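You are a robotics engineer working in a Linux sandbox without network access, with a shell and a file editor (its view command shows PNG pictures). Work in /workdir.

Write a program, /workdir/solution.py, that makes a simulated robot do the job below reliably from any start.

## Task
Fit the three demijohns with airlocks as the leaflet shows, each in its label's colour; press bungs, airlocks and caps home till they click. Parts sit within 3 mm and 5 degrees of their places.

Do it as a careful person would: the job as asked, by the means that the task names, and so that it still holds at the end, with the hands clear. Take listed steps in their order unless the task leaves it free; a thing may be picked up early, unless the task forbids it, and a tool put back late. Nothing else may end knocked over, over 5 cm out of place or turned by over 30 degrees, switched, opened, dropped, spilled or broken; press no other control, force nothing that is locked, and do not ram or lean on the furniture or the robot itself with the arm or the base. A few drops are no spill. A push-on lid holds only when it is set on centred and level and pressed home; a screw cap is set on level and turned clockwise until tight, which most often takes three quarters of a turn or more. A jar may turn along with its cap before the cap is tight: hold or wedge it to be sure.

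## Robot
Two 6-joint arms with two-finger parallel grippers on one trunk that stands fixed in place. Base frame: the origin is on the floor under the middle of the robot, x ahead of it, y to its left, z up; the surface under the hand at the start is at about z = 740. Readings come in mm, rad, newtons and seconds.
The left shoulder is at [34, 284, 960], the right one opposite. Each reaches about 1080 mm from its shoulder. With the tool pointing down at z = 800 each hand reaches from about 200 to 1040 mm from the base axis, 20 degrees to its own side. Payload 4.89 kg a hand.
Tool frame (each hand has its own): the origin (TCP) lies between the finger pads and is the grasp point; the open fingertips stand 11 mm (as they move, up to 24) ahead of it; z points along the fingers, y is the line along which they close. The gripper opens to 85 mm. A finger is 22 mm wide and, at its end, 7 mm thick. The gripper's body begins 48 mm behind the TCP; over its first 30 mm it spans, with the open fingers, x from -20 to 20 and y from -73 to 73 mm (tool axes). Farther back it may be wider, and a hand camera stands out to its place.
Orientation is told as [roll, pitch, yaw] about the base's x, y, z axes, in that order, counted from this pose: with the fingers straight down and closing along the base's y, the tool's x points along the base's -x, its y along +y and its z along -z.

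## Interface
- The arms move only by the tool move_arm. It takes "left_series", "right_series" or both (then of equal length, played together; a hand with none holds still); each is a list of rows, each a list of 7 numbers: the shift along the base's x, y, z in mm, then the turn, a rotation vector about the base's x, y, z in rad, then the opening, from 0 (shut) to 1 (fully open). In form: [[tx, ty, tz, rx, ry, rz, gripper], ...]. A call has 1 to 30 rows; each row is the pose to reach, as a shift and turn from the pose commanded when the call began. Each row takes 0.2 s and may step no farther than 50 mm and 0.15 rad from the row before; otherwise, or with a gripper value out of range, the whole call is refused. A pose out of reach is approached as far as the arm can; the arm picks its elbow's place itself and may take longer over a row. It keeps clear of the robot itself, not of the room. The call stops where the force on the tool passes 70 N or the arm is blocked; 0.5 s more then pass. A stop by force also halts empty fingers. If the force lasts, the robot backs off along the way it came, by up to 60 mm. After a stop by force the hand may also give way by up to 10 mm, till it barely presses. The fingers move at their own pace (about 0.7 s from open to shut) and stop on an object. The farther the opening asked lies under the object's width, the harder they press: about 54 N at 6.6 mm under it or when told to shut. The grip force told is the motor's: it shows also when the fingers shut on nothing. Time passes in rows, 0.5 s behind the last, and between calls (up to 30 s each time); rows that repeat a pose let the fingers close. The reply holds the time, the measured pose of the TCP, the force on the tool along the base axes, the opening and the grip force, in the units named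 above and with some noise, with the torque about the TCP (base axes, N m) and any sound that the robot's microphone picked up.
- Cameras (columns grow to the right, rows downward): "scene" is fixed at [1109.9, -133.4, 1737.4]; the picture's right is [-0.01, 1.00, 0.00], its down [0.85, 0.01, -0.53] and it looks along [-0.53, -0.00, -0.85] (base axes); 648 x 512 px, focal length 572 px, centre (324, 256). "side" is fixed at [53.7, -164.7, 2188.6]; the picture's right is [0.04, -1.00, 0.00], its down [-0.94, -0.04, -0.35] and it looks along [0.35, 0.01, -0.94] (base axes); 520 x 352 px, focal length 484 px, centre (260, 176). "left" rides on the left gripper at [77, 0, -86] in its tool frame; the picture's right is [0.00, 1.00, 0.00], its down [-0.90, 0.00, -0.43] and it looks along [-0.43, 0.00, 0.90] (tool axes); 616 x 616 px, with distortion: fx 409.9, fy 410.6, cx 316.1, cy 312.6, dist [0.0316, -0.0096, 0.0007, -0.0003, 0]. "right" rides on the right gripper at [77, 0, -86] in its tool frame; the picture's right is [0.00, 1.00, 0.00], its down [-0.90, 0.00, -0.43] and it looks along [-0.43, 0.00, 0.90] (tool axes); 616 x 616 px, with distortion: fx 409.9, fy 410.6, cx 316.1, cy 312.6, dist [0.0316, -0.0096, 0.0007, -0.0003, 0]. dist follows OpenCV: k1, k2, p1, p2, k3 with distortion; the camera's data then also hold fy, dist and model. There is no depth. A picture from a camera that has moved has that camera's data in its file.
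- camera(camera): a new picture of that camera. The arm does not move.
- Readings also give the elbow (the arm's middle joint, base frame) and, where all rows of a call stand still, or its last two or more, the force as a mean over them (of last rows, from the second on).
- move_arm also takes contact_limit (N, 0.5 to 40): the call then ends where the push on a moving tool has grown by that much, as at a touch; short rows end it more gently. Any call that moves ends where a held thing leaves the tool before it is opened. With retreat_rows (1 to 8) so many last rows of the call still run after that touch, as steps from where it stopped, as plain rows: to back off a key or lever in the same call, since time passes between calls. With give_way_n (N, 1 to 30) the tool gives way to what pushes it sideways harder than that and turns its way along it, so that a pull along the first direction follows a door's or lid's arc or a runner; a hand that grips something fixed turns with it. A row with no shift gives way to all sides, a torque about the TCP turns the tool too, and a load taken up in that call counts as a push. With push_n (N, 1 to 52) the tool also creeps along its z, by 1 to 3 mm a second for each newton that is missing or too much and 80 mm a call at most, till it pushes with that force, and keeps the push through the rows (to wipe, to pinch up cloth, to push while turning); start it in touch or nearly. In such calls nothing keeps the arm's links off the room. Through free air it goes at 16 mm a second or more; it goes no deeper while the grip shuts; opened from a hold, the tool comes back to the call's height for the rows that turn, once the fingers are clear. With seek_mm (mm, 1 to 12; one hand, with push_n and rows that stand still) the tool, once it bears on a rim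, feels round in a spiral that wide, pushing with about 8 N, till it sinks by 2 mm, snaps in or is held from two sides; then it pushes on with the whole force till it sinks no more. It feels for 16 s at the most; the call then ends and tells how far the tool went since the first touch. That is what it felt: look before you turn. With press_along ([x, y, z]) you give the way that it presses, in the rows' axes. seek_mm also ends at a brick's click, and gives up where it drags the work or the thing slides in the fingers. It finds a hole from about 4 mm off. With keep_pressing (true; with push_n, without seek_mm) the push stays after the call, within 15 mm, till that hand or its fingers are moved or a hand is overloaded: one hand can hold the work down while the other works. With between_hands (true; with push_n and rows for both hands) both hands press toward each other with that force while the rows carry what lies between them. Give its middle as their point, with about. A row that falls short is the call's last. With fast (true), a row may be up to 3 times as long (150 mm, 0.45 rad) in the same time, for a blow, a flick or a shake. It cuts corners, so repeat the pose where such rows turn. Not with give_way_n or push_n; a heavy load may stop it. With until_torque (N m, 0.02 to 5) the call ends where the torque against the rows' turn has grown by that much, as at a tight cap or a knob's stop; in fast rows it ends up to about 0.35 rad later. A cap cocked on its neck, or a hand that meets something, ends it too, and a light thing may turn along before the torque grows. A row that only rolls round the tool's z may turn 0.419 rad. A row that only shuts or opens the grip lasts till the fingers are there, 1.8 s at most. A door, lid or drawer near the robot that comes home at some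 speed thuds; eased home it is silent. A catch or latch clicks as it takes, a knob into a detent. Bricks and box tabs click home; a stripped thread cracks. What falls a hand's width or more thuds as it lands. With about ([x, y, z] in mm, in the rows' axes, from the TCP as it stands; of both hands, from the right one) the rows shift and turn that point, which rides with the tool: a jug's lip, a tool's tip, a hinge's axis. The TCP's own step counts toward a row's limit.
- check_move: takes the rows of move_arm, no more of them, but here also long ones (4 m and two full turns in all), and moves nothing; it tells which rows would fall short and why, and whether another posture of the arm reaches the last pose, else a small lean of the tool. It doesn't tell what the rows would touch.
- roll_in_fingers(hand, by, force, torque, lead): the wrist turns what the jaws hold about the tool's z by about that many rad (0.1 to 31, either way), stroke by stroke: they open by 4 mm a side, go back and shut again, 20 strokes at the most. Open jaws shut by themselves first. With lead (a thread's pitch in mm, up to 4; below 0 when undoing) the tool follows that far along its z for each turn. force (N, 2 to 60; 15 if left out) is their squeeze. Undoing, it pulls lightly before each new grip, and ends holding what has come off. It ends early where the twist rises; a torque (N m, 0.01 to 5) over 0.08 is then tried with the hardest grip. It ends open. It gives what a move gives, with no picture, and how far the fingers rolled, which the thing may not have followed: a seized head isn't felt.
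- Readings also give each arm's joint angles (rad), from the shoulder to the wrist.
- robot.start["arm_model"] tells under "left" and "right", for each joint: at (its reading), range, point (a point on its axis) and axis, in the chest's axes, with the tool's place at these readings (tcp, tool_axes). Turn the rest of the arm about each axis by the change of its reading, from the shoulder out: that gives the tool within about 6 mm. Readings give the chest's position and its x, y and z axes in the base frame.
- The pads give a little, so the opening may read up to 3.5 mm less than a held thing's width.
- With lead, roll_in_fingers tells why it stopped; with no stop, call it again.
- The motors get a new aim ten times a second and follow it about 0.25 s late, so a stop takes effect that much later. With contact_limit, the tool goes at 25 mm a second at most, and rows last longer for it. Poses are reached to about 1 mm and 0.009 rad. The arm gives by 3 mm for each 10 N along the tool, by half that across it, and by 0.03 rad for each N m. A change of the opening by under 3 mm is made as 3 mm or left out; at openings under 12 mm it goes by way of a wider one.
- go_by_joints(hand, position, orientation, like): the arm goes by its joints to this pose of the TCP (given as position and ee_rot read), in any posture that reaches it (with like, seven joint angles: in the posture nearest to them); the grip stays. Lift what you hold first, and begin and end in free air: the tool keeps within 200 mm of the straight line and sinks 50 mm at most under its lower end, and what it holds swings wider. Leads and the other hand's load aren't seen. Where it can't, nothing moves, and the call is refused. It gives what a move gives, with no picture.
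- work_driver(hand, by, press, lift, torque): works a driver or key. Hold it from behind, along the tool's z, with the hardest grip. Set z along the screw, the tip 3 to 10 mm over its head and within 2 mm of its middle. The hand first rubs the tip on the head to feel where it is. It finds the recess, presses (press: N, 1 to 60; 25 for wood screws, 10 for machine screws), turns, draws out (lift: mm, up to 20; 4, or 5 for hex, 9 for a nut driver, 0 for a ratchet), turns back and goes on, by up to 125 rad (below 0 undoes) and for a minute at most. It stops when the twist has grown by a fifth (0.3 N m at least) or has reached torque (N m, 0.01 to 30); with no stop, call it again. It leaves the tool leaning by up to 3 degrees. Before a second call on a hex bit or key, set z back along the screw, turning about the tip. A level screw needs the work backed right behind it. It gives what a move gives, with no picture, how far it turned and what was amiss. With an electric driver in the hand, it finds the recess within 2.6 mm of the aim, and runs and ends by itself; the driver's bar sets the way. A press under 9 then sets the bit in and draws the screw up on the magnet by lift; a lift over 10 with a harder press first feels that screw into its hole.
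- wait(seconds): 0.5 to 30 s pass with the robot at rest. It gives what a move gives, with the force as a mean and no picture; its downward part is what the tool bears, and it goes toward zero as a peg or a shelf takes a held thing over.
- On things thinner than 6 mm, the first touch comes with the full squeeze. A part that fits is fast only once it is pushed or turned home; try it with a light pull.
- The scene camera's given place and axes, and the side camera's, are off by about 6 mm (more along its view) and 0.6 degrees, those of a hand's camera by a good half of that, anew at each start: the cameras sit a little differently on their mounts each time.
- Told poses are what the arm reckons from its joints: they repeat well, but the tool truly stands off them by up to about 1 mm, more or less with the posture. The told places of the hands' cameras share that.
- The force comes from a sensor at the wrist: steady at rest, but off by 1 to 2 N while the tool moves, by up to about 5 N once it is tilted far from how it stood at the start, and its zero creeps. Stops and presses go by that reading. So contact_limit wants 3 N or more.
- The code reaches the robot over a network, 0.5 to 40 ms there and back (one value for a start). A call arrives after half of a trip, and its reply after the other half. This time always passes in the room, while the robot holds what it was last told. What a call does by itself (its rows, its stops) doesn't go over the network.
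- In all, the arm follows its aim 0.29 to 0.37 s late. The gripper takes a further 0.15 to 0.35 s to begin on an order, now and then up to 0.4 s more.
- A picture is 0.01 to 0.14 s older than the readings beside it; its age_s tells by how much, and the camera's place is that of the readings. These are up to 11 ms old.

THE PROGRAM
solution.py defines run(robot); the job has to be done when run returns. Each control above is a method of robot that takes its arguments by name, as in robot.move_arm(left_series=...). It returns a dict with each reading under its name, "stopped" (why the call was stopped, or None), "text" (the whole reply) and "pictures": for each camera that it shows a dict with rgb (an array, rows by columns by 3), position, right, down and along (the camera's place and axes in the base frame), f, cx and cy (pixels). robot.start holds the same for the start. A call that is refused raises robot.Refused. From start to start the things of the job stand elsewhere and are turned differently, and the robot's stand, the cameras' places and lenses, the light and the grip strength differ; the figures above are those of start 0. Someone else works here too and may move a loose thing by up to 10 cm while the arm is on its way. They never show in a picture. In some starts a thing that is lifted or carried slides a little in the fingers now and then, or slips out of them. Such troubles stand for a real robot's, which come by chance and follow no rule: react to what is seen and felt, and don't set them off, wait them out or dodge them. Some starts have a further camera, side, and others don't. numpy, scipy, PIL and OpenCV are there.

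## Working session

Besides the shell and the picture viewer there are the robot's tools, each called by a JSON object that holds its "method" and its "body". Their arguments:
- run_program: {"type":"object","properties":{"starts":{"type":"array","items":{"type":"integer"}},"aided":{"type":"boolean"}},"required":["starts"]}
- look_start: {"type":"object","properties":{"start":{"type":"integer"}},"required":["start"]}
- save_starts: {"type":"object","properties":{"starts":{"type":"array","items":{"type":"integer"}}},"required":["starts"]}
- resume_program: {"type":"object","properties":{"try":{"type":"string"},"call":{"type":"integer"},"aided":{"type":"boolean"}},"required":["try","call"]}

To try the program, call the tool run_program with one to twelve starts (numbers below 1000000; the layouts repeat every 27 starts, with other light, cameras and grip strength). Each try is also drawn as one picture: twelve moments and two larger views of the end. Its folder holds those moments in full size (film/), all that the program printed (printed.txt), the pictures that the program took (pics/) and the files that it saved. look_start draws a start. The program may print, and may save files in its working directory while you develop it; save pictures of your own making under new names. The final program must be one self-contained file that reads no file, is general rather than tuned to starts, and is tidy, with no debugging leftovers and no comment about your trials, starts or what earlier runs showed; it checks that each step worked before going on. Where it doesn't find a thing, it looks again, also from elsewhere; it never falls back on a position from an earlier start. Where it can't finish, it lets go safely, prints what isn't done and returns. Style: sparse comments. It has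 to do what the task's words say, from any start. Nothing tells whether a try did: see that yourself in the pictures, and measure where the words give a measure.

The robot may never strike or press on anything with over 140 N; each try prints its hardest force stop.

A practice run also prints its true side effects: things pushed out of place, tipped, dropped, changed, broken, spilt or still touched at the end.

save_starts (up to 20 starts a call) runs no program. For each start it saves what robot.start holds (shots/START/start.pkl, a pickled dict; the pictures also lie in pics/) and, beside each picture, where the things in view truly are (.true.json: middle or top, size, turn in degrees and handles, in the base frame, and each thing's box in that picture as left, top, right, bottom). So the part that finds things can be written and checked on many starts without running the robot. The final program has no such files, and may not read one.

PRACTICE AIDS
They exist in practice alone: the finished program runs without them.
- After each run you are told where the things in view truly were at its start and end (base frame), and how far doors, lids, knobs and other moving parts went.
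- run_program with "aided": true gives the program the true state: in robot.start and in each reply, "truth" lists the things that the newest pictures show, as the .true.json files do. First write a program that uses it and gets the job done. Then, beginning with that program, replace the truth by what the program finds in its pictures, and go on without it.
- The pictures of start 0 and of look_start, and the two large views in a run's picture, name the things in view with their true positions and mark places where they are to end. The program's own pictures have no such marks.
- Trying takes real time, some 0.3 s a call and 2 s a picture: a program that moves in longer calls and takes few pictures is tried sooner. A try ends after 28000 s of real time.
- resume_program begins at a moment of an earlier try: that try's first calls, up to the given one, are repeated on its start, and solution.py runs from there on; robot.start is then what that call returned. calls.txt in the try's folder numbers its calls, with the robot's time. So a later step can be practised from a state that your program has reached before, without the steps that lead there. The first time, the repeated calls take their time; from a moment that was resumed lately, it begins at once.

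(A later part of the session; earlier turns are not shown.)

```bash
cd /workdir && cat src/e_job.py
```

```text
# ---------------------------------------------------------------- the job

class Job:
    TRIES = 12

    def __init__(self, robot):
        self.hands = [Hand(robot, side) for side in ('right', 'left')]
        self.scene = Scene(self.hands)
        self.busy = self.hands[0]  # the hand at work; the other one is parked
        self.album = []           # pictures for the calibration; None once that is done
        self.last_place = {}      # where each part was last seen or held
        self.confirmed = False    # whether a search has just found the stand where it was thought to be
        self.latest = None        # the picture of the last look
        self.last_way = None
        self.tried = []           # places at which the part now wanted has been gone for
        self.done = set()

    # ------------------------------------------------------------ getting about

    def park(self, hand):
        outward = np.sign(hand.arm.base[1])
        for angle in outward * np.array([0.45, 0.3, 0.15, 0, -0.15, -0.3, -0.45]):
            place, axes = hand.arm.base + 380 * heading(angle) + Z * 200, turn(Z * angle) @ DOWN
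            if self.scene.clearance(hand, place[None], axes, WIDEST, wary=True)[0] > 2 * Scene.WIDE:
                if norm(place - hand.place) > 10:
                    hand.play(self.scene.route(hand, place, axes, hand.asked))
                break
        hand.parked = hand.posture

    def travel(self, hand, place, axes, opening):
        if hand is not self.busy:
            self.park(self.scene.other(hand))
            self.busy = hand
        poses = self.scene.route(hand, place, axes, hand.asked if hand.held else opening)
        if not hand.held:
            hand.asked = min(opening, WIDEST)
            poses = [(hand.place, hand.axes)] * 4 * int(hand.opening > opening + 8) + poses
        hand.play(poses)

    def back_off(self, hand):
        """From among things up into free air."""
        scene, lengths = self.scene, np.arange(0.0, 450, 10)
        inward = unit((hand.arm.base - hand.place) * [1, 1, 0])
        best = (-np.inf, None)
        directions = [Z, -hand.axes[:, 2], unit(Z - hand.axes[:, 2]), unit(Z + 0.3 * inward), unit(Z + inward)]
        for direction in directions + (scene.side_exits(hand, hand.place) if scene.stand else []):
            places = hand.place + np.outer(lengths, direction)
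            safe = scene.clearance(hand, places, hand.axes, hand.opening, hand.held, wary=True) > Scene.WIDE
            if safe[0]:
                return
            if safe.any():
                end = np.argmax(safe) + 1
                merit = np.minimum(scene.clearance(hand, places[1:end], hand.axes, hand.opening), 10)
                merit = merit.min() + 0.3 * merit.mean() + 2 * direction[2]
                best = max(best, (merit, places[end - 1]), key=lambda option: option[0])
        hand.creep([hand.place + Z * 80 if best[1] is None else best[1]], limit=25)

    def arrive(self, plan):
        """Goes to the hover of the way that plan gives and looks, till the way stands, or after three looks."""
        looked, looks = None, 0
        for _ in range(6):
            way = self.last_way = plan()
            hand = way.hand
            if (hand is looked and norm(way.places[0] - hand.place) < 25
                    and norm(turn_between(hand.axes, way.axes)) < 0.15):
                if not hand.held:
                    hand.asked = way.opening
                hand.glide(way.places[:1], way.axes, step=10)
                return way
            self.travel(hand, way.places[0], way.axes, way.opening)
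            if looks == 3:
                return way
            looked = hand if self.look(hand) else None
            looks += bool(looked)
        raise Setback('the stand keeps moving')

    def withdraw(self, way):
        hand = way.hand
        hand.play(hand.straight([np.append(hand.place[:2], way.places[1][2])], step=12))
        hand.glide([way.places[0]], way.axes, step=25)

    # ------------------------------------------------------------ looking

    def digest(self, picture):
        """Takes in what a picture shows; tells whether the stand is where it was."""
        scene, hand = self.scene, picture.hand
        if hand.held and not hand.held.endwise:
            self.check_hold(picture)
        load = hand.held and hand.held.carried_to(picture.tool_place, picture.tool_axes)
        if scene.stand:
            fit = track_stand(picture, scene.stand, scene.stand.centre, load.solids() if load else [],
                              5.0 if self.album is None else 14.0)
            note('stand', picture, fit)
            if fit.count > 80 and fit.support < 0.5:
                if not self.confirmed or fit.support < 0.3:
                    return False
            elif fit.count > 250:
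                scene.stand = fit.thing
        scene.take_in(picture, load)
        return True

    def look(self, hand):
        """Tells whether the hand has stayed in place; it leaves it to find a stand that has moved."""
        picture = self.latest = hand.picture()
        if self.album is not None:
            self.album.append(picture.afresh())
        stayed = self.digest(picture)
        if not stayed:
            self.locate_stand(hand)
        return stayed

    def views(self, hands, spots, screens):
        """High poses within reach, each with the spots that it shows."""
        grid = table_grid(np.arange(400, 901, 100), np.arange(-650, 451, 100)).reshape(-1, 3) + Z * 350
        places, frames = (np.array(column) for column in zip(*itertools.product(grid, turned_onto(-Z, Z, 8))))
        views = []
        for hand in hands:
            sample_picture = hand.first_picture
            usable = np.pad(sample_picture.clear_of([])[20:-20, 20:-20], 20)
            usable = morph(usable, cv2.MORPH_ERODE, 12).astype(np.float32)
            within = hand.arm.inverse(places, frames)[1]
            for place, axes in zip(places[within], frames[within]):
                eye = place + axes @ hand.mount[0]
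                alike = sample_picture.tool_place + (spots - place) @ axes @ sample_picture.tool_axes.T
                shown = (sample(usable, sample_picture.project(alike)[None])[0] > 0.5) & (norm(spots - eye) < 620)
                views.append((hand, place, axes, shown & ~hidden(spots, eye, screens)))
        return views

    def go_to_view(self, views, weights):
        """Moves to the view that shows the most weight, and takes it off the list; gives it, or None."""
        def merit(view):
            hand, place, axes, shown = view
            effort = norm(place - hand.place) / 4000 + norm(turn_between(hand.axes, axes)) / 20
            return weights[shown].sum() * (1 - effort - 0.25 * (hand is not self.busy))
        views.sort(key=merit)
        while views and weights[views[-1][3]].sum() >= 1:
            hand, place, axes, _ = view = views.pop()
            if self.scene.clearance(hand, place[None], axes, WIDEST, hand.held, wary=True)[0] > Scene.WIDE:
                self.travel(hand, place, axes, WIDEST)
                return view
        return None

    def stand_in(self, pictures):
        rough, old = find_stand(pictures), self.scene.stand
        if rough is None or old and rough.colours != old.colours:
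            return None
        rough = rough.with_parts(old.fitted if old else ())
        fits = [track_stand(picture, rough, rough.centre, reach=14) for picture in pictures]
        fit = max(fits, key=lambda f: f.support * f.count)
        note('found', pictures[0], fit)
        return fit.thing if fit.support > 0.4 and fit.count > 200 else None

    def locate_stand(self, hand=None):
        old = self.scene.stand
        middle, span = (old.centre, 260) if old else (np.array([700.0, 0, TABLE]), 500)
        spots = middle + Z * 30 + table_grid([-130, -55, 20], np.linspace(-span, span, 13)).reshape(-1, 3) * [1, 1, 0]
        views = [view for view in self.views([hand] if hand else self.hands, spots, []) if view[1][0] < middle[0] - 60]
        weights = np.ones(len(spots))
        for _ in range(6):
            view = self.go_to_view(views, weights)
            if view is None:
                break
            picture = view[0].picture()
            stand = self.stand_in([picture])
            if stand:
                self.confirmed = bool(old) and norm(stand.centre - old.centre) < 4
                self.scene.stand = stand
                self.digest(picture)
                return
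            weights[view[3]] *= 0.6
        raise Setback('the stand is not to be seen')

    def search(self, found, near=None):
        """Looks over the table, view by view, till found() or till nothing is left to see."""
        scene = self.scene
        spots = scene.room.cells[::6, ::6].reshape(-1, 3) + Z * 12
        spots = spots[scene.stand.hull().distance(spots) > 12]
        views = self.views([self.busy] if self.busy.held else self.hands, spots, [scene.stand.hull(6)])
        unseen = np.ones(len(spots))
        focus = 1 if near is None else 0.2 + 3 * np.exp(-(norm((spots - near)[:, :2]) / 130) ** 2)
        for _ in range(24):
            bare = morph(scene.room.bare, cv2.MORPH_DILATE, 12)
            index = np.rint((spots[:, :2] - scene.room.cells[0, 0, :2]) / Room.STEP).astype(int)
            weights = unseen * focus * bare[index[:, 0], index[:, 1]]
            if found(max(weights[view[3]].sum() for view in views)):
                return True
            view = self.go_to_view(views, weights)
            if view is None:
                return False
            if self.look(view[0]):
                unseen[view[3]] *= 0.04
        return found(0)

    def calibrate_camera(self, hand):
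        """Views one part from all round, which shows how the camera truly sits on its mount."""
        scene = self.scene
        marks = sorted((part for part in scene.loose if not part.lying and part.score > 0.85),
                       key=lambda part: abs(norm((part.centre - hand.arm.base)[:2]) - 560)
                       - min(scene.stand.hull().distance(part.centre), part.centre[1] - scene.room.right - 100, 220))
        for mark, angle in itertools.product(marks[:1], (-2.1, -0.7, 0.7, 2.1)):
            axes = turn(Z * (bearing(mark.centre - hand.arm.base) + angle)) @ DOWN
            places = mark.centre + np.outer(np.arange(110, 330, 20), Z)
            free = scene.clearance(hand, places, axes, WIDEST, wary=True) > Scene.WIDE
            if free.any():
                self.travel(hand, places[np.argmax(free)], axes, WIDEST)
                self.look(hand)
        sightings = [(picture, part) for picture in self.album if picture.hand is hand
                     for part in picture.parts if part.score > 0.85 and not part.lying]
        hand.correction = calibrate(sightings)
        note('calibrated', hand, len(sightings))

    def survey(self):
        scene = self.scene
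        pictures = [hand.first_picture for hand in self.hands]
        scene.stand = self.stand_in(pictures)
        for picture in pictures:
            scene.take_in(picture)
        self.album += [picture.afresh() for picture in pictures]
        for hand in self.hands:
            self.park(hand)
        if not scene.stand:
            self.locate_stand()
        self.search(lambda gain: gain < 12 or gain < 40 and not self.missing())
        for hand in sorted(self.hands, key=lambda hand: hand is not self.busy):
            self.calibrate_camera(hand)
        scene.room = Room()
        for picture in self.album:
            self.digest(picture.afresh())
        self.album = None

    def candidates(self, seat):
        return sorted((part for part in self.scene.loose if str(part) == str(seat)), key=lambda part: -part.score)

    def missing(self, least=SURE):
        stand = self.scene.stand
        seats = [str(stand.seat(kind, colour)) for kind in STEPS for colour in COLOURS
                 if (colour, kind) not in stand.fitted]
        return Counter(seats) - Counter(str(part) for part in self.scene.loose if part.score >= least)

    def seek(self, name):
        """Searches for a part till it is seen for certain, or at least doubtfully after some views."""
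        self.scene.strays.add(name)
        views = itertools.count()
        self.search(lambda gain: name not in self.missing(SURE if next(views) < 6 else 0), self.last_place.get(name))

    # ------------------------------------------------------------ taking and laying down

    def check_hold(self, picture):
        """Measures how the part lies in the fingers."""
        hand = picture.hand
        place, axes = picture.tool_place, picture.tool_axes
        pivot = place + axes[:, 2] * (fingertip(hand.opening) - 8)
        load, closing = hand.held.carried_to(place, axes), axes[:, 1]
        across = np.cross(closing, load.axis) * (4 if load.kind == 'airlock' else 0.3)
        shifts = [twist(load.axis * 5), twist(across), twist(closing * 0.6)]
        slid = fit_edges(picture, load, pivot, shifts)
        turned = fit_edges(picture, load, pivot, shifts + [twist(spin=closing * 0.1)])
        fit = turned if turned.support > slid.support + 0.05 else slid
        note('hold', picture, fit)
        if fit.support > 0.35:
            hand.held = fit.thing.seen_from(place, axes)

    def between_fingers(self, hand, part):
        """Looks at a part from close by and takes it off the list; gives it as it is seen."""
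        scene, picture = self.scene, hand.picture()
        others = scene.stand.solids()
        fit = refine_resting(picture, part, others)
        if fit.support < 0.6 and not part.propped:
            loose_fit = refine_resting(picture, replace(part, propped=True), others)
            fit = loose_fit if loose_fit.support > max(0.6, fit.support + 0.15) else fit
        share = colour_share(picture, fit.thing, others)
        note('at grasp', picture, fit, share)
        scene.loose.remove(part)
        if fit.support < 0.45 or share is not None and share < 0.25:
            scene.strays.add(str(part))
            scene.take_in(picture)
            raise Setback(f'the {part} is not between the fingers')
        seen = right_way_round(picture, fit.thing, others)
        if angle_between(seen.axis, part.axis) > 0.35:
            scene.strays.add(str(part))
            scene.loose.append(replace(seen, score=max(seen.score, SURE)))
            raise Setback(f'the {part} is turned otherwise than it seemed')
        return seen

    def take(self, part, seat, to_fit=True):
        """Picks a part up; gives the way by which it did."""
        scene = self.scene

        def plan():
            nonlocal part
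            near = [p for p in self.candidates(seat) if norm(p.centre - part.centre) < 130]
            if not near:
                raise Setback(f'the {seat} is not where it was')
            part = min(near, key=lambda p: norm(p.centre - part.centre))
            self.last_place[str(part)] = part.centre
            way = scene.way_to_grasp(part, seat, to_fit)
            if not way:
                raise Blocked(part)
            return way

        way = self.arrive(plan)
        hand = way.hand
        note('grasp', way, part)
        if hand.creep(way.places[1:]):
            raise Setback(f'something is in the way of the {part}')
        seen = self.between_fingers(hand, part)
        shift = (seen.centre - way.axes @ way.held.centre - hand.place) * [1, 1, seen.propped]
        if norm(shift) > 1.5:
            hand.creep([hand.place + shift], step=3)
        held = seen.seen_from(hand.place, hand.axes)
        axis = way.held.axis if way.held.endwise else unit(held.axis * [1, 0, 1])
        hand.held = replace(held, centre=held.centre * [1, 0, 1], axis=axis, propped=False)
        hand.open_to(way.held.width - part.shape.squeeze)
        if hand.opening > way.held.width + 4:
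            hand.held = None
            hand.open_to(way.opening)
            scene.strays.add(str(part))
            raise Setback(f'what the fingers meet is too wide for the {part}')
        scene.strays.discard(str(part))
        self.withdraw(way)
        return way

    def lay_down(self, hand, seat, rest=None):
        usual = 'lay' if seat.kind == 'airlock' else 'stand'

        def plan():
            for goal in dict.fromkeys([rest or usual, 'lay', 'upend']):
                way = self.scene.way_to_table(hand, hand.held, goal, self.scene.fitter(seat), hand.place)
                if way:
                    return way
            raise Setback(f'no place to lay the {seat} down')

        way = self.arrive(plan)
        note('lay', way)
        if hand.creep([way.places[1], way.places[2] + Z * 6]):
            raise Setback('something is in the way on the table')
        hand.creep([way.places[2] - Z * 2], step=2, limit=4)
        self.scene.loose.append(replace(hand.load, score=SURE))
        hand.held = None
        hand.open_to(way.opening)
        self.withdraw(way)
        self.look(hand)

    def shift(self, part):
        """Moves a part to an open spot."""
        seat = self.scene.stand.seat(part.kind, COLOURS[1] if part.kind == 'float' else part.colour)
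        way = self.take(part, seat, to_fit=False)
        self.lay_down(way.hand, seat, way.then)

    def clear_the_back(self):
        """Brings forward the parts that the growing stacks would put out of reach."""
        scene, staying = self.scene, []

        def pending():
            return [part for part in scene.loose
                    if part.kind != 'collar' and scene.stand.hull().distance(part.centre) < 200
                    and all(norm(part.centre - centre) > 10 for centre in staying)]

        def step():
            if self.busy.held:
                return self.let_go()
            part = pending()[0]
            if not scene.stays_free(part):
                note('back', part)
                with suppress(Blocked):
                    return self.shift(part)
            staying.append(part.centre)

        self.persist(step, lambda: not pending() and not self.busy.held)

    def make_room(self, part):
        """Moves the nearest neighbour of a part away, or forgets the part so that it is looked for afresh."""
        for other in sorted(self.scene.loose, key=lambda p: norm(p.centre - part.centre)):
            if 1 < norm(other.centre - part.centre) < 120:
                with suppress(Blocked):
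                    return self.shift(other)
        self.scene.loose = [other for other in self.scene.loose if not other.overlaps(part)]
        raise Setback(f'there is no free grasp of the {part}')

    def nudge(self, part):
        """Pushes a part that can't be taken as it lies a little way off, if there is a way to do so."""
        scene, way = self.scene, self.scene.way_to_nudge(part)
        if way:
            note('nudge', part, way.places, way.axes[:, 2])
            self.travel(way.hand, way.places[0], way.axes, 0)
            if not way.hand.creep(way.places[1:3]):
                way.hand.creep(way.places[3:], step=10, limit=10)
            scene.loose.remove(part)
            scene.strays.add(str(part))
            raise Setback(f'the {part} had to be pushed aside')

    def let_go(self):
        """Sets down what is held; tells whether the hand is empty."""
        hand = self.busy
        return self.persist(lambda: self.lay_down(hand, hand.load), lambda: not hand.held)

    # ------------------------------------------------------------ fitting

    def aim(self, hand, kind, colour):
        """Looks at the held part and its seat; gives the tool's pose with the part home."""
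        picture = hand.picture()
        self.check_hold(picture)
        load = hand.held.carried_to(picture.tool_place, picture.tool_axes)
        stand = replace(self.scene.stand, focus=colour)
        motions = [twist(X * 5), twist(Y * 5)] + [twist(Z * 2.5)] * (kind == 'airlock')
        fit = fit_edges(picture, stand, stand.centre, motions, load.solids())
        note('mouth', picture, fit)
        if fit.support < (0.25 if self.confirmed else 0.4):
            raise Astray(f'the {colour} demijohn is not where it was')
        tilt = np.cross(load.axis, Z)
        axes = turn(tilt * (norm(tilt) > 0.025)) @ picture.tool_axes
        return fit.thing.seat(kind, colour).centre - axes @ hand.held.centre, axes

    def insert(self, hand, kind, colour):
        scene, shape = self.scene, KINDS[kind]
        opening = 2 * shape.radius + 10

        def plan():
            seat = scene.stand.seat(kind, colour)
            way = fit_for_seat(hand.held) and scene.way_to_seat(hand, hand.held, seat, opening)
            if not way:
                raise Awkward()
            return way

        way = self.arrive(plan)
        note('seat', way)
        if hand.creep(way.places[1:2]):
            raise Setback(f'something is in the way over the {colour} demijohn')
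        for attempt in range(4):
            if self.engage(hand, kind, colour, attempt):
                break
        else:
            raise Setback(f'the {hand.held} does not go in')
        scene.stand = scene.stand.with_parts([(colour, kind)])
        self.confirmed = False
        if hand.clicked:
            self.done.add((colour, kind))
        hand.held = None
        hand.open_to(opening)
        self.withdraw(way)
        if not shape.push and is_seated(hand.picture(), scene.stand, kind, colour):
            self.done.add((colour, kind))

    def engage(self, hand, kind, colour, attempt):
        """Lowers the held part onto its seat and pushes it; lifts it again unless it has gone in."""
        shape = KINDS[kind]
        home, axes = self.aim(hand, kind, colour)
        if norm((home - hand.place)[:2]) > 3 or norm(turn_between(hand.axes, axes)) > 0.06:
            hand.settle(home + Z * shape.poised, axes)
            home, axes = self.aim(hand, kind, colour)
        hand.settle(home + Z * (shape.poised - 3), axes)
        note('aimed', hand, home)
        hand.clicked = False
        touched = hand.creep([home - Z * 5], axes, step=2.5, limit=4)
        proud = hand.place[2] - home[2]
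        note('descended', hand, touched, proud, shape.travel)
        if not touched and not hand.clicked:
            raise Astray(f'the {hand.held} finds no seat')
        if not hand.clicked and proud < shape.travel + 4 and (shape.push or proud > shape.proud):
            feel_round = {'seek_mm': 4} if attempt or proud > shape.entered else {}
            hand.push_down([shape.push or 8], **feel_round)
            proud = hand.place[2] - home[2]
            note('pushed', hand, proud)
        if hand.clicked or proud < shape.proud:
            return True
        hand.glide([home + Z * shape.poised], axes, step=5)
        return False

    def hover_over(self, kind, colour):
        def plan():
            way = self.scene.way_to_press(self.scene.stand.seat(kind, colour), self.busy)
            if not way:
                raise Setback(f'no way to the {colour} {kind}')
            return way

        return self.arrive(plan)

    def stands_straight(self, colour):
        """Looks whether a finished stack has its cap over the middle of its demijohn."""
        try:
            self.hover_over('cap', colour)
        except MISHAPS as setback:
            self.recover(setback)
            return False
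        stand = self.scene.stand
        stacks = [solid for c, kind in stand.fitted for solid in stand.seat(kind, c).solids()]
        bare = track_stand(self.latest, replace(stand, fitted=frozenset()), stand.centre, stacks, 2.0)
        seat = bare.thing.seat('cap', colour)
        fit = fit_edges(self.latest, seat, seat.centre, [twist(X * 6), twist(Y * 6)])
        note('straight', self.latest, fit, bare, seat)
        return fit.support > 0.4 and norm(fit.thing.centre - seat.centre) < 2

    def confirm(self, kind, colour):
        """Looks whether a part is on its seat, and presses it home with the fingertips if it is to click."""
        scene = self.scene
        way = self.hover_over(kind, colour)
        hand, seat = way.hand, scene.stand.seat(kind, colour)
        if seat.shape.push:
            hand.clicked = False
            if hand.creep(way.places[1:2]):
                raise Setback(f'something is in the way over the {colour} demijohn')
            there = hand.creep([way.places[2] - Z * 4], step=3, limit=4)
            note('touched', hand, there, hand.place[2] - way.places[2][2])
            if there:
                hand.push_down([20, 32, 43, 52])
            home = hand.clicked or there and hand.place[2] - way.places[2][2] < 2.5
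            note('pressed', hand, hand.place[2] - way.places[2][2])
        else:
            there = home = is_seated(hand.picture(), scene.stand, kind, colour)
        if home:
            self.done.add((colour, kind))
        elif not there:
            scene.stand = scene.stand.without(kind, colour)
        if seat.shape.push:
            self.withdraw(way)
        if not home:
            raise Setback(f'the {seat} is not home')

    def fetch(self, kind, colour):
        """Gets the part for a seat into a hand, by way of the table where one grasp won't do."""
        scene = self.scene
        seat = scene.stand.seat(kind, colour)
        if all(part.score < SURE for part in self.candidates(seat)):
            self.seek(str(seat))
        parts = self.candidates(seat)
        if not parts:    # it may have fallen onto its seat
            scene.stand = scene.stand.with_parts([(colour, kind)])
            raise Setback(f'the {seat} is not on the table')
        part = min(parts, key=lambda p: (-min(p.score, SURE), norm(p.centre - seat.centre)))
        if sum(norm(part.centre - place) < 25 for place in self.tried) > 2:
            self.tried.clear()
            self.nudge(part)
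        self.tried.append(part.centre)
        try:
            way = self.take(part, seat)
        except Blocked as blocked:
            return self.make_room(*blocked.args)
        if way.then != 'fit':
            self.lay_down(way.hand, seat, way.then)

    def advance(self, kind, colour):
        """Takes the next step towards having this part fitted."""
        seat = self.scene.stand.seat(kind, colour)
        hand = self.busy
        if hand.held and str(hand.held) != str(seat):
            self.let_go()
        elif hand.held:
            try:
                self.insert(hand, kind, colour)
            except Awkward:
                self.lay_down(hand, seat)
        elif (colour, kind) in self.scene.stand.fitted:
            self.confirm(kind, colour)
        else:
            self.fetch(kind, colour)

    def recover(self, setback):
        print(f'Trying again: {setback}')
        hand, scene = self.busy, self.scene
        fallen = None if hand.grips() or not hand.held else hand.load
        if fallen:
            self.last_place[str(fallen)] = fallen.centre
            scene.strays.add(str(fallen))
            hand.held = None
        elif self.last_way:
            scene.shunned.append(self.last_way)
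        self.last_way = None
        with suppress(*MISHAPS):
            self.back_off(hand)
            if isinstance(setback, Astray):
                self.locate_stand(hand)
            else:
                self.look(hand)
            if fallen:
                self.seek(str(fallen))

    def persist(self, step, finished):
        """Repeats a step till the work is finished; tells whether it is."""
        setbacks = 0
        for _ in range(4 * self.TRIES):
            if finished() or setbacks == self.TRIES:
                break
            try:
                step()
            except MISHAPS as setback:
                setbacks += 1
                self.recover(setback)
        return finished()

    def complete(self, kind, colour):
        note('step', kind, colour)
        self.scene.shunned.clear()
        self.tried.clear()
        self.done.discard((colour, kind))
        return self.persist(lambda: self.advance(kind, colour), lambda: (colour, kind) in self.done)

    def work(self):
        if not self.persist(self.survey, lambda: self.album is None):
            return
        colours = self.scene.stand.colours
        for kind in STEPS:
            if kind in ('collar', 'airlock'):
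                self.clear_the_back()
            colours = [colour for colour in colours if self.complete(kind, colour)]
        for _ in range(2):
            leaning_stacks = [colour for colour in colours if not self.stands_straight(colour)]
            colours = [colour for colour in leaning_stacks if self.complete('cap', colour)]

    def finish(self):
        hand = self.busy
        if not self.let_go():
            with suppress(Setback):
                hand.creep([np.append(hand.place[:2], TABLE)], limit=4)
            with suppress(Setback):
                hand.held = None
                hand.open_to(WIDEST)
        for hand in self.hands:
            with suppress(Setback):
                self.back_off(hand)
                self.park(hand)
        left = [f'{colour} {kind}' for kind in STEPS for colour in COLOURS if (colour, kind) not in self.done]
        print('Not done: ' + ', '.join(left) if left else 'All three demijohns are fitted.')


def run(robot):
    job = Job(robot)
    job.work()
    job.finish()
```

```bash
cd /workdir && cat src/b_vision.py
```

```text
# ---------------------------------------------------------------- vision

def disc(radius):
    return cv2.getStructuringElement(cv2.MORPH_ELLIPSE, (2 * int(radius) + 1,) * 2)


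def morph(mask, operation, radius):
    return cv2.morphologyEx(mask.astype(np.uint8), operation, disc(radius)) > 0


def sample(image, pixels):
    return cv2.remap(image, pixels.astype(np.float32), None, cv2.INTER_LINEAR)


def fill_hull(canvas, pixels, value=1):
    hull = cv2.convexHull(np.clip(pixels * 16, -1e5, 1e5).round().astype(np.int32))
    cv2.fillConvexPoly(canvas, hull, value, shift=4)
    return canvas


def told_pose(data):
    u, _, v = np.linalg.svd(np.stack([data['right'], data['down'], data['along']], 1))
    return np.array(data['position'], float), u @ v


def white_balance(rgb):
    """Gains that make the table grey."""
    smooth = cv2.GaussianBlur(rgb[:len(rgb) // 2].astype(np.float32), (0, 0), 3.0).reshape(-1, 3)
    value = smooth.max(1)
    dull = smooth[(value - smooth.min(1) < 0.25 * value) & (value < 190)]
    if len(dull) < 1000:
        return np.ones(3)
    ratio = np.median(dull / (dull.mean(1, keepdims=True) + 1e-3), axis=0)
    return 1 / ratio


class Picture:
    """A picture of a hand's camera, with the pose of that hand."""

    def __init__(self, data, hand, opening):
        self.data, self.hand, self.opening = data, hand, opening
        self.size = np.array(data['rgb'].shape[1::-1])
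        self.focal = np.array([data['f'], data.get('fy', data['f'])])
        self.middle = np.array([data['cx'], data['cy']])
        self.lens = np.array(data.get('dist', np.zeros(5)), float)
        self.told = told_pose(data)
        self.tool_axes = self.told[1] @ hand.mount[1].T
        self.tool_place = self.told[0] - self.tool_axes @ hand.mount[0]
        self.correct(hand.correction)
        self.parts = []

    def afresh(self):
        """The same picture without what has been worked out from its pixels."""
        picture = Picture(self.data, self.hand, self.opening)
        picture.parts = self.parts
        return picture

    def correct(self, correction):
        self.eye = self.told[0] + self.told[1] @ correction[:3]
        self.axes = self.told[1] @ turn(correction[3:])

    def project(self, points):
        local = (points - self.eye) @ self.axes
        flat = local[..., :2] / np.maximum(local[..., 2:], 1.0)
        x, y = np.moveaxis(flat, -1, 0)
        k1, k2, p1, p2, k3 = self.lens
        r2 = np.minimum(x * x + y * y, 1.5)
        skew = np.stack([2 * p1 * x * y + p2 * (r2 + 2 * x * x), p1 * (r2 + 2 * y * y) + 2 * p2 * x * y], -1)
        bent = flat * (1 + r2 * (k1 + r2 * (k2 + r2 * k3)))[..., None] + skew
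        return np.where(local[..., 2:] > 1.0, bent * self.focal + self.middle, -1e3)

    def on_level(self, pixel, z):
        flat = cv2.undistortPoints(((pixel - self.middle) / self.focal)[None, None], np.eye(3), self.lens)
        ray = self.axes @ np.append(flat, 1)
        return self.eye + ray * (z - self.eye[2]) / min(ray[2], -1e-3)

    @cached_property
    def gripper(self):
        """The fingers as solids; the pads keep their faces, so that a held part shows."""
        boxes = gripper_boxes(self.opening)[:-2]
        boxes[:2] = [Box(box.centre + 1.5 * Y * np.sign(box.centre[1]), box.axes, box.half + 1.5) for box in boxes[:2]]
        return [Box(self.tool_place + self.tool_axes @ box.centre, self.tool_axes @ box.axes, box.half)
                for box in boxes]

    def shows(self, points, solids, border=5):
        pixels = self.project(points)
        inside = ((pixels > border) & (pixels < self.size - 1 - border)).all(-1)
        inside[inside] = ~hidden(points[inside], self.eye, solids)
        return inside

    def silhouette(self, solids, margin=0):
        canvas = np.zeros(self.size[::-1], np.uint8)
        for solid in solids:
            corners = solid.corners()
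            corners = corners[(corners - self.eye) @ self.axes[:, 2] > 15]
            if len(corners) > 2:
                fill_hull(canvas, self.project(corners))
        return morph(canvas, cv2.MORPH_DILATE, margin)

    def clear_of(self, solids):
        return ~(self.silhouette(self.gripper, 4) | self.silhouette(solids, 2))

    @cached_property
    def rgb(self):
        return (self.data['rgb'] * self.hand.balance).astype(np.float32)

    @cached_property
    def hsv(self):
        smooth = cv2.GaussianBlur(self.rgb, (0, 0), 0.8)
        return cv2.split(cv2.cvtColor(smooth, cv2.COLOR_RGB2HSV))

    @cached_property
    def gradient(self):
        """Along columns and rows, for each colour, relative to the brightness."""
        smooth = cv2.GaussianBlur(self.rgb, (0, 0), 0.9)
        level = cv2.GaussianBlur(self.rgb.max(2), (0, 0), 8.0)[..., None] + 30
        return [cv2.Sobel(smooth, -1, dx, 1 - dx) / (8 * level) for dx in (1, 0)]

    @cached_property
    def table(self):
        """Bare table top: wide, smooth, grey and fairly dark."""
        smooth = cv2.GaussianBlur(self.rgb, (0, 0), 2.0)
        value = smooth.max(2)
        log = np.log(smooth.mean(2) + 20)
        slope = np.hypot(cv2.Sobel(log, -1, 1, 0), cv2.Sobel(log, -1, 0, 1)) / 8
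        plain = (slope < 0.018) & (value - smooth.min(2) < 0.1 * value + 3) & (value < 200)
        labels, count = ndimage.label(morph(plain & self.clear_of([]), cv2.MORPH_OPEN, 5))
        if not count:
            return plain & False
        index = np.arange(1, count + 1)
        area, level = np.bincount(labels.ravel())[1:], ndimage.mean(value, labels, index)
        usual = level[np.argmax(area / level ** 2)]
        return morph(np.isin(labels, index[(area > 600) & (level < 1.4 * usual)]), cv2.MORPH_DILATE, 3)

    @cached_property
    def masks(self):
        hue, saturation, value = self.hsv
        weight = cv2.resize(self.table.astype(np.float32), None, fx=0.125, fy=0.125, interpolation=cv2.INTER_AREA)
        small = cv2.resize(value * self.table, weight.shape[::-1], interpolation=cv2.INTER_AREA)
        ground = ((cv2.GaussianBlur(small, (0, 0), 4) + 0.1) / (cv2.GaussianBlur(weight, (0, 0), 4) + 1e-3))
        ground = cv2.resize(ground, tuple(self.size))
        lit = value * saturation > 16
        return {'red': lit & (saturation > 0.42) & ((hue < 16) | (hue > 345)),
                'yellow': lit & (saturation > 0.5) & (hue > 38) & (hue < 68),
                'blue': lit & (saturation > 0.35) & (hue > 200) & (hue < 238),
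                'white': (saturation < 0.22) & (value > 1.25 * ground + 12),
                'wood': lit & (saturation > 0.18) & (saturation < 0.65) & (hue > 18) & (hue < 48)}


class Fit(NamedTuple):
    thing: object
    support: float    # share of the edges in view that the picture bears out
    count: int


def twist(shift=(0, 0, 0), spin=(0, 0, 0)):
    return np.concatenate([shift, spin]).astype(float)


def edge_profiles(picture, points, tangents, reach):
    """Offsets across each edge, the strength of the picture's edges there, and the normals."""
    pixels = picture.project(points)
    along = unit(picture.project(points + 0.05 * tangents) - pixels)
    normals = along[:, ::-1] * [-1, 1]
    offsets = np.arange(-reach - 1, reach + 1.5, 1.0)
    places = pixels[:, None] + offsets[:, None] * normals[:, None]
    gx, gy = (sample(g, places) for g in picture.gradient)
    across, lengthwise = (norm(gx * v[:, :1, None] + gy * v[:, 1:, None]) for v in (normals, along))
    before, here, after = across[:, :-2], across[:, 1:-1], across[:, 2:]
    peak = (here >= before) & (here > after) & (here > 1.8 * lengthwise[:, 1:-1])
    strength = peak * here ** 2 / (here ** 2 + 0.025 ** 2)
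    fine = 0.5 * (after - before) / np.maximum(2 * here - before - after, 1e-6)
    return offsets[1:-1] + np.clip(fine, -0.5, 0.5), strength, normals


def fit_edges(picture, thing, pivot, motions, others=(), search=True):
    """Moves a model till its edges lie on the picture's.

    motions are twists about the pivot; the search goes up to once each of them, either way.
    """
    motions = np.array(motions)
    screens = picture.gripper + list(others)
    support, count = 0.0, 0
    for span in (1.0, 0.25) * search + (0, 0, 0):
        points, tangents = thing.edges(picture.eye)
        seen = picture.shows(points, screens + thing.solids())
        points, tangents, count = points[seen], tangents[seen], int(seen.sum())
        if count < 20:
            return Fit(thing, 0.0, count)
        flows = motions[:, None, :3] + np.cross(motions[:, None, 3:], points - pivot)
        flows = (picture.project(points + 0.01 * flows) - picture.project(points)) * 100
        reach = int(min(span * norm(flows).sum(0).max(), 70)) + 3
        offsets, strength, normals = edge_profiles(picture, points, tangents, reach)
        effect = (flows * normals).sum(-1).T
        rows = np.arange(count)
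        if span:
            sweep = span * np.percentile(abs(effect), 90, axis=0)
            ticks = np.clip(np.ceil(sweep), 1, 11).astype(int)
            while np.prod(2 * ticks + 1) > 40000:
                ticks[ticks.argmax()] -= 1
            width = 1.0 + 1.5 * (sweep / ticks).max()
            tent = -(np.arange(-int(width), int(width) + 1) / width) ** 2
            score = ndimage.grey_dilation(strength, structure=tent[None], mode='constant')
            trials = np.array(list(itertools.product(*[np.linspace(-span, span, 2 * t + 1) for t in ticks])))
            columns = np.clip((trials @ effect.T).round().astype(int) + reach, 0, 2 * reach)
            amount = trials[np.argmax(score[rows, columns].mean(1) - 0.01 * norm(trials))]
        else:
            best = np.argmax(strength / (1 + (offsets / 1.5) ** 2), axis=1)
            gap, trust = offsets[rows, best], strength[rows, best]
            amount = np.zeros(len(motions))
            for _ in range(5):
                weight = trust / (1 + ((gap - effect @ amount) / 0.8) ** 2)
                amount = np.linalg.solve((effect.T * weight) @ effect + 4 * np.eye(len(motions)),
                                         (effect.T * weight) @ gap)
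            support = float(np.mean(trust * (abs(gap - effect @ amount) < 1.5)))
        move = amount @ motions
        thing = thing.moved(move[:3], move[3:], pivot)
    return Fit(thing, support, count)


def refine_resting(picture, part, others):
    motions = [twist(X * 4), twist(Y * 4)]
    if part.propped:
        motions += [twist(unit(part.centre - picture.eye) * 8)] + [twist(spin=0.17 * v) for v in crosswise(part.axis)]
    elif part.lying:
        motions += [twist(spin=Z * 0.15)]
    return fit_edges(picture, part, part.centre, motions, others)


def rest_poses(colour, kinds, strays):
    """Groups of parts in the poses in which they can rest, likeliest first; strays may rest in any pose."""
    around = [heading(a) for a in np.arange(24) * np.pi / 12]
    anyhow = [heading(2.4 * i) * np.sqrt(1 - z * z) + Z * z for i, z in enumerate(np.linspace(1, -1, 140))]
    groups = [[(kind, Z) for kind in ('collar', 'bung', 'float', 'cap')],
              [('airlock', axis) for axis in around],
              [('airlock', Z), ('airlock', -Z), ('bung', -Z)],
              [(kind, axis) for kind in ('collar', 'float', 'cap') for axis in around[:12]],
              [('bung', unit(axis + Z * 0.48)) for axis in around], [('bung', axis) for axis in around]]
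    groups = [[Part(kind, colour, Z, axis) for kind, axis in group if kind in kinds] for group in groups]
    return groups + [[Part(kind, colour, Z, axis, propped=True) for axis in anyhow
                      if axis[2] > -0.1 or kind in ('bung', 'airlock')] for kind in strays]


def match_blob(picture, colour, spot, clear, poses):
    """Each of the posed parts where its silhouette best explains the colour round a spot."""
    view = unit(spot - picture.eye)
    frame = np.array(crosswise(view))
    span, size = 76, 46
    ticks = np.arange(-span, span + 1.0)
    pixels = picture.project(spot + np.stack(np.meshgrid(ticks, ticks), -1) @ frame)
    paint, bright, known = (sample(m.astype(np.float32), pixels)
                            for m in (picture.masks[colour] & clear, picture.masks['white'] & clear, clear))

    def flatten(points):
        rays = points - picture.eye
        return (rays * (norm(spot - picture.eye) / (rays @ view))[:, None]) @ frame.T + size

    def draw(points):
        canvas = fill_hull(np.zeros((2 * (2 * size + 1),) * 2, np.uint8), 2 * flatten(points) + 0.5)
        return cv2.resize(canvas.astype(np.float32), None, fx=0.5, fy=0.5, interpolation=cv2.INTER_AREA)

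    def overlap(image, template):
        return cv2.matchTemplate(image, template, cv2.TM_CCORR)

    for pose in poses:
        part = pose.resting_at(spot)
        kind, axis, tubes = part.kind, part.axis, part.solids()
        body = np.max([draw(t.corners()) for t in tubes[:2]], axis=0)
        if kind == 'collar':
            body -= np.min([draw(end) for end in tubes[0].ends(tubes[0].inner)], axis=0)
        rim = cv2.dilate(body, disc(7)) - cv2.dilate(body, disc(1))
        pale = 0 * body
        if kind == 'airlock':
            cup, pipe = (draw(tube.corners()) for tube in tubes[2:])
            mouth = draw(tubes[2].ends(tubes[2].inner)[1])
            veil = np.maximum(cup - mouth, pipe) * (axis @ view < 0)
            rim, body, pale = rim * (1 - cup), body * (1 - veil), 0.35 * cup * (1 - body) * part.lying
        elif kind == 'float':    # only what faces up is bright for certain
            end = draw(tubes[0].ends(tubes[0].outer)[int(axis @ view < 0)])
            lit = body - end if part.lying else end
            body, pale = lit, 0.2 * (body - lit)
        shown = overlap(known, body + pale)
        score = (overlap(paint, body) + overlap(bright, pale)) / (shown + overlap(paint, rim) + 1e-3)
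        share = np.minimum(shown / (body + pale).sum(), overlap(known, rim) / (rim.sum() + 1e-3) + 0.1)
        share = np.minimum(share, overlap(known, body) / (body.sum() + 1e-3))
        unlikely = part.upset and (kind == 'float' or not part.propped)
        score *= 0.93 * share if unlikely else 0.5 + 0.5 * share
        row, column = np.unravel_index(score.argmax(), score.shape)
        ray = part.centre + (np.array([column, row]) - (span - size)) @ frame - picture.eye
        centre = picture.eye + ray * (part.centre[2] - picture.eye[2]) / ray[2]
        yield replace(part, centre=centre, score=float(score[row, column]))


def identify(picture, colour, spot, clear, groups, screens, doubt):
    """The fit that best explains a blob by both silhouette and edges, or None.

    The first group holds what is known to lie there; in doubt, only that can end the search early.
    """
    best, merit = None, 0.95
    for poses in groups:
        parts = sorted(match_blob(picture, colour, spot, clear, poses), key=lambda part: -part.score)
        for rank, part in enumerate(parts):
            most, spread = (45, 0.2) if part.propped else (6 if doubt else 3, 0.1)
            if rank >= most or part.score < max(0.56 if doubt else 0.66, parts[0].score - spread):
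                break
            fit = refine_resting(picture, part, screens)
            value = part.score + 0.8 * fit.support - 0.1 * part.propped + 0.05 * (poses is groups[0])
            if value > merit and -6 < fit.thing.altitude < 35:
                best, merit = fit, value
        plain = best and best.thing.score > 0.8 and best.thing.score + best.support > 1.55
        if plain and (poses is groups[0] or not doubt):
            break
    return best


def stands_on_table(picture, part, clear, share):
    """Whether that share of the surroundings is table top, which sets a part off from its print on the leaflet."""
    _, saturation, _ = picture.hsv
    outline = picture.silhouette(part.solids())
    away = cv2.distanceTransform((~outline).astype(np.uint8), cv2.DIST_L2, 3)
    away *= norm(part.centre - picture.eye) / picture.focal[0]
    ring = (away > 4) & (away < 12) & clear
    grey = ring & (saturation < 0.25) & ~picture.masks['white']
    return grey.sum() > share * ring.sum() and (picture.table & (away < 25)).any()


def find_parts(picture, screens, wanted, known, strays):
    """The loose parts in a picture; wanted tells the kinds for each colour, strays the names of fallen parts."""
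    clear = picture.clear_of(screens)
    off_table = cv2.distanceTransform((~picture.table).astype(np.uint8), cv2.DIST_L2, 3)
    found = []
    for colour, kinds in wanted.items():
        mask = picture.masks[colour]
        if colour == 'white':
            clear = clear & ~picture.silhouette([s for part in found for s in part.solids()], 3)
        waiting = morph(mask & clear, cv2.MORPH_OPEN, 1)
        for _ in range(40):
            count, labels, stats, middles = cv2.connectedComponentsWithStats(waiting.astype(np.uint8))
            if count < 2:
                break
            blob = 1 + np.argmax(stats[1:, cv2.CC_STAT_AREA])
            spot = picture.on_level(middles[blob], TABLE + 15)
            distance = norm(spot - picture.eye)
            used, scale = labels == blob, distance / picture.focal[0]
            area = used.sum() * scale ** 2
            if 150 < area < 9000 and distance < 720 and spot[0] > 250 and off_table[used].min() * scale < 22:
                hints = [part for part in known if part.colour == colour and norm(part.centre - spot) < 45]
                fallen = [kind for kind in kinds if f'{colour} {kind}' in strays]
                groups = [hints] + rest_poses(colour, kinds, fallen)
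                fit = identify(picture, colour, spot, clear, groups, screens, bool(fallen))
                if fit:
                    part, support, _ = fit
                    covered = picture.silhouette(part.solids(), 3)
                    if (support > 0.25 and (covered & used).sum() > 0.25 * used.sum()
                            and stands_on_table(picture, part, clear, 0.7 if part.upset and not fallen else 0.45)):
                        part = replace(part, score=max(part.score, (part.score + support) / 2))
                        found.append(right_way_round(picture, part, screens, known))
                        used, clear = covered, clear & ~(covered & mask)
            waiting &= ~used
    return found


def colour_share(picture, part, screens):
    """How much of a part's outline shows its colour; None where the picture can't tell."""
    points = part.edges(picture.eye)[0]
    points = points[~hidden(points, picture.eye, part.solids())]
    seen = picture.shows(points, picture.gripper + screens)
    if seen.mean() < 0.35:
        return None
    mask = picture.masks[part.colour] | picture.masks['white'] & (part.kind == 'airlock')
    mask = morph(mask, cv2.MORPH_DILATE, 3).astype(np.float32)
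    return float(sample(mask, picture.project(points[seen])[None]).mean())


def is_seated(picture, stand, kind, colour):
    """Whether the picture shows a part on its seat; a float's top is plain white, an empty cup is not."""
    seat = stand.seat(kind, colour)
    if kind != 'float':
        return (colour_share(picture, seat, stand.without(kind, colour).solids()) or 0) > 0.6
    points = np.concatenate([circle(seat.at(seat.shape.length), Z, radius)[0] for radius in (3, 6)])
    low, high = np.percentile(sample(picture.rgb, picture.project(points)[None]).min(-1), (15, 85))
    return picture.shows(points, picture.gripper).all() and low > max(0.86 * high, 110)


def roughness(picture, part, screens):
    """How much relief the end that faces the camera shows; None where the picture can't tell."""
    outward = part.axis * np.sign((picture.eye - part.centre) @ part.axis)
    face = part.centre + outward * part.shape.length / 2
    ticks = np.linspace(-1, 1, 25)
    grid = np.stack(np.meshgrid(ticks, ticks), -1)
    points = face + 0.82 * part.shape.radius * grid @ np.array(crosswise(part.axis))
    inside = norm(grid) <= 1
    seen = picture.shows(points[inside], picture.gripper + screens)
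    if not seen.all() or norm(face - picture.eye) > 420 or unit(picture.eye - face) @ outward < 0.3:
        return None
    shade = np.log(sample(cv2.GaussianBlur(picture.rgb.mean(2), (0, 0), 1.2), picture.project(points)) + 10)
    smooth = cv2.GaussianBlur(shade * inside, (0, 0), 2.5) / (cv2.GaussianBlur(1.0 * inside, (0, 0), 2.5) + 1e-6)
    return float(np.std((shade - smooth)[inside]))


def right_way_round(picture, part, screens, known=()):
    """Caps and floats have the same outline either way round, but their foot is hollow."""
    if part.kind not in ('cap', 'float'):
        return part
    relief = roughness(picture, part, screens)
    note('relief', picture, part, relief)
    if relief is None:
        reverse = any(str(p) == str(part) and norm(p.centre - part.centre) < 25 and p.axis @ part.axis < -0.5
                      for p in known)
    else:
        reverse = (relief > 0.05) == ((picture.eye - part.centre) @ part.axis > 0)
    return replace(part, axis=-part.axis) if reverse else part


def track_stand(picture, stand, pivot, others=(), reach=5.0):
    return fit_edges(picture, stand, pivot, [twist(X * reach), twist(Y * reach), twist(spin=Z * reach / 200)], others)


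def find_stand(pictures):
    """Looks for the three coloured bands in a row; gives a rough stand, or None."""
    step = 5.0
    spots = table_grid(np.arange(350, 1100, step), np.arange(-650, 550, step))
    evidence = {colour: np.zeros(spots.shape[:2], np.float32) for colour in COLOURS}
    for picture in pictures:
        facing = unit((picture.eye - spots) * [1, 1, 0])
        sideways = np.cross(Z, facing)
        layers = np.dstack([picture.masks[c] for c in COLOURS]).astype(np.float32)
        votes = 0
        for angle, (height, weight) in itertools.product(np.linspace(-0.9, 0.9, 7),
                                                         ((16, 1), (26, 1), (36, 1), (50, -1), (-8, -1))):
            radial = np.cos(angle) * facing + np.sin(angle) * sideways
            votes = votes + weight * sample(layers, picture.project(spots + 53 * radial + Z * height)) / 21
        for i, colour in enumerate(COLOURS):
            evidence[colour] = np.maximum(evidence[colour], votes[..., i])
    best = (0.25, None)
    for yaw, colours in itertools.product(np.radians(np.arange(-60, 61, 2)), itertools.permutations(COLOURS)):
        offset = np.round(heading(yaw + np.pi / 2)[:2] * Stand.SPACING / step).astype(int)
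        score = np.cbrt(np.prod([np.roll(evidence[c], (1 - i) * offset, (0, 1))
                                 for i, c in enumerate(colours)], axis=0))
        index = np.unravel_index(score.argmax(), score.shape)
        if score[index] > best[0]:
            best = (score[index], Stand(spots[index], yaw, colours))
    return best[1]


def calibrate(sightings):
    """The correction to a camera's told pose that makes its (picture, part) sightings agree."""
    anchors, rows = [], []
    for picture, part in sightings:
        top = part.at(part.shape.length)
        same = [i for i, (name, place) in enumerate(anchors) if name == str(part) and norm(place - top) < 25]
        if not same:
            anchors.append((str(part), top))
        rows.append((picture, same[0] if same else len(anchors) - 1, picture.project(top)))
    places = np.array([place for _, place in anchors])
    scale = np.array([1, 1, 1, 0.002, 0.002, 0.002])

    def misses(values):
        shifted = places + np.pad(values[6:].reshape(-1, 2), ((0, 0), (0, 1)))
        for picture in {row[0] for row in rows}:
            picture.correct(values[:6] * scale)
        return np.concatenate([values[:6] * 0.05] + [p.project(shifted[i]) - pixel for p, i, pixel in rows])

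    values = np.zeros(6 + 2 * len(anchors))
    for loss in ('soft_l1', 'cauchy'):
        values = least_squares(misses, values, loss=loss, f_scale=0.7).x
    if np.median(abs(misses(values)[6:])) > 1.0:
        raise Setback('the views of the table do not agree')
    return values[:6] * scale
```

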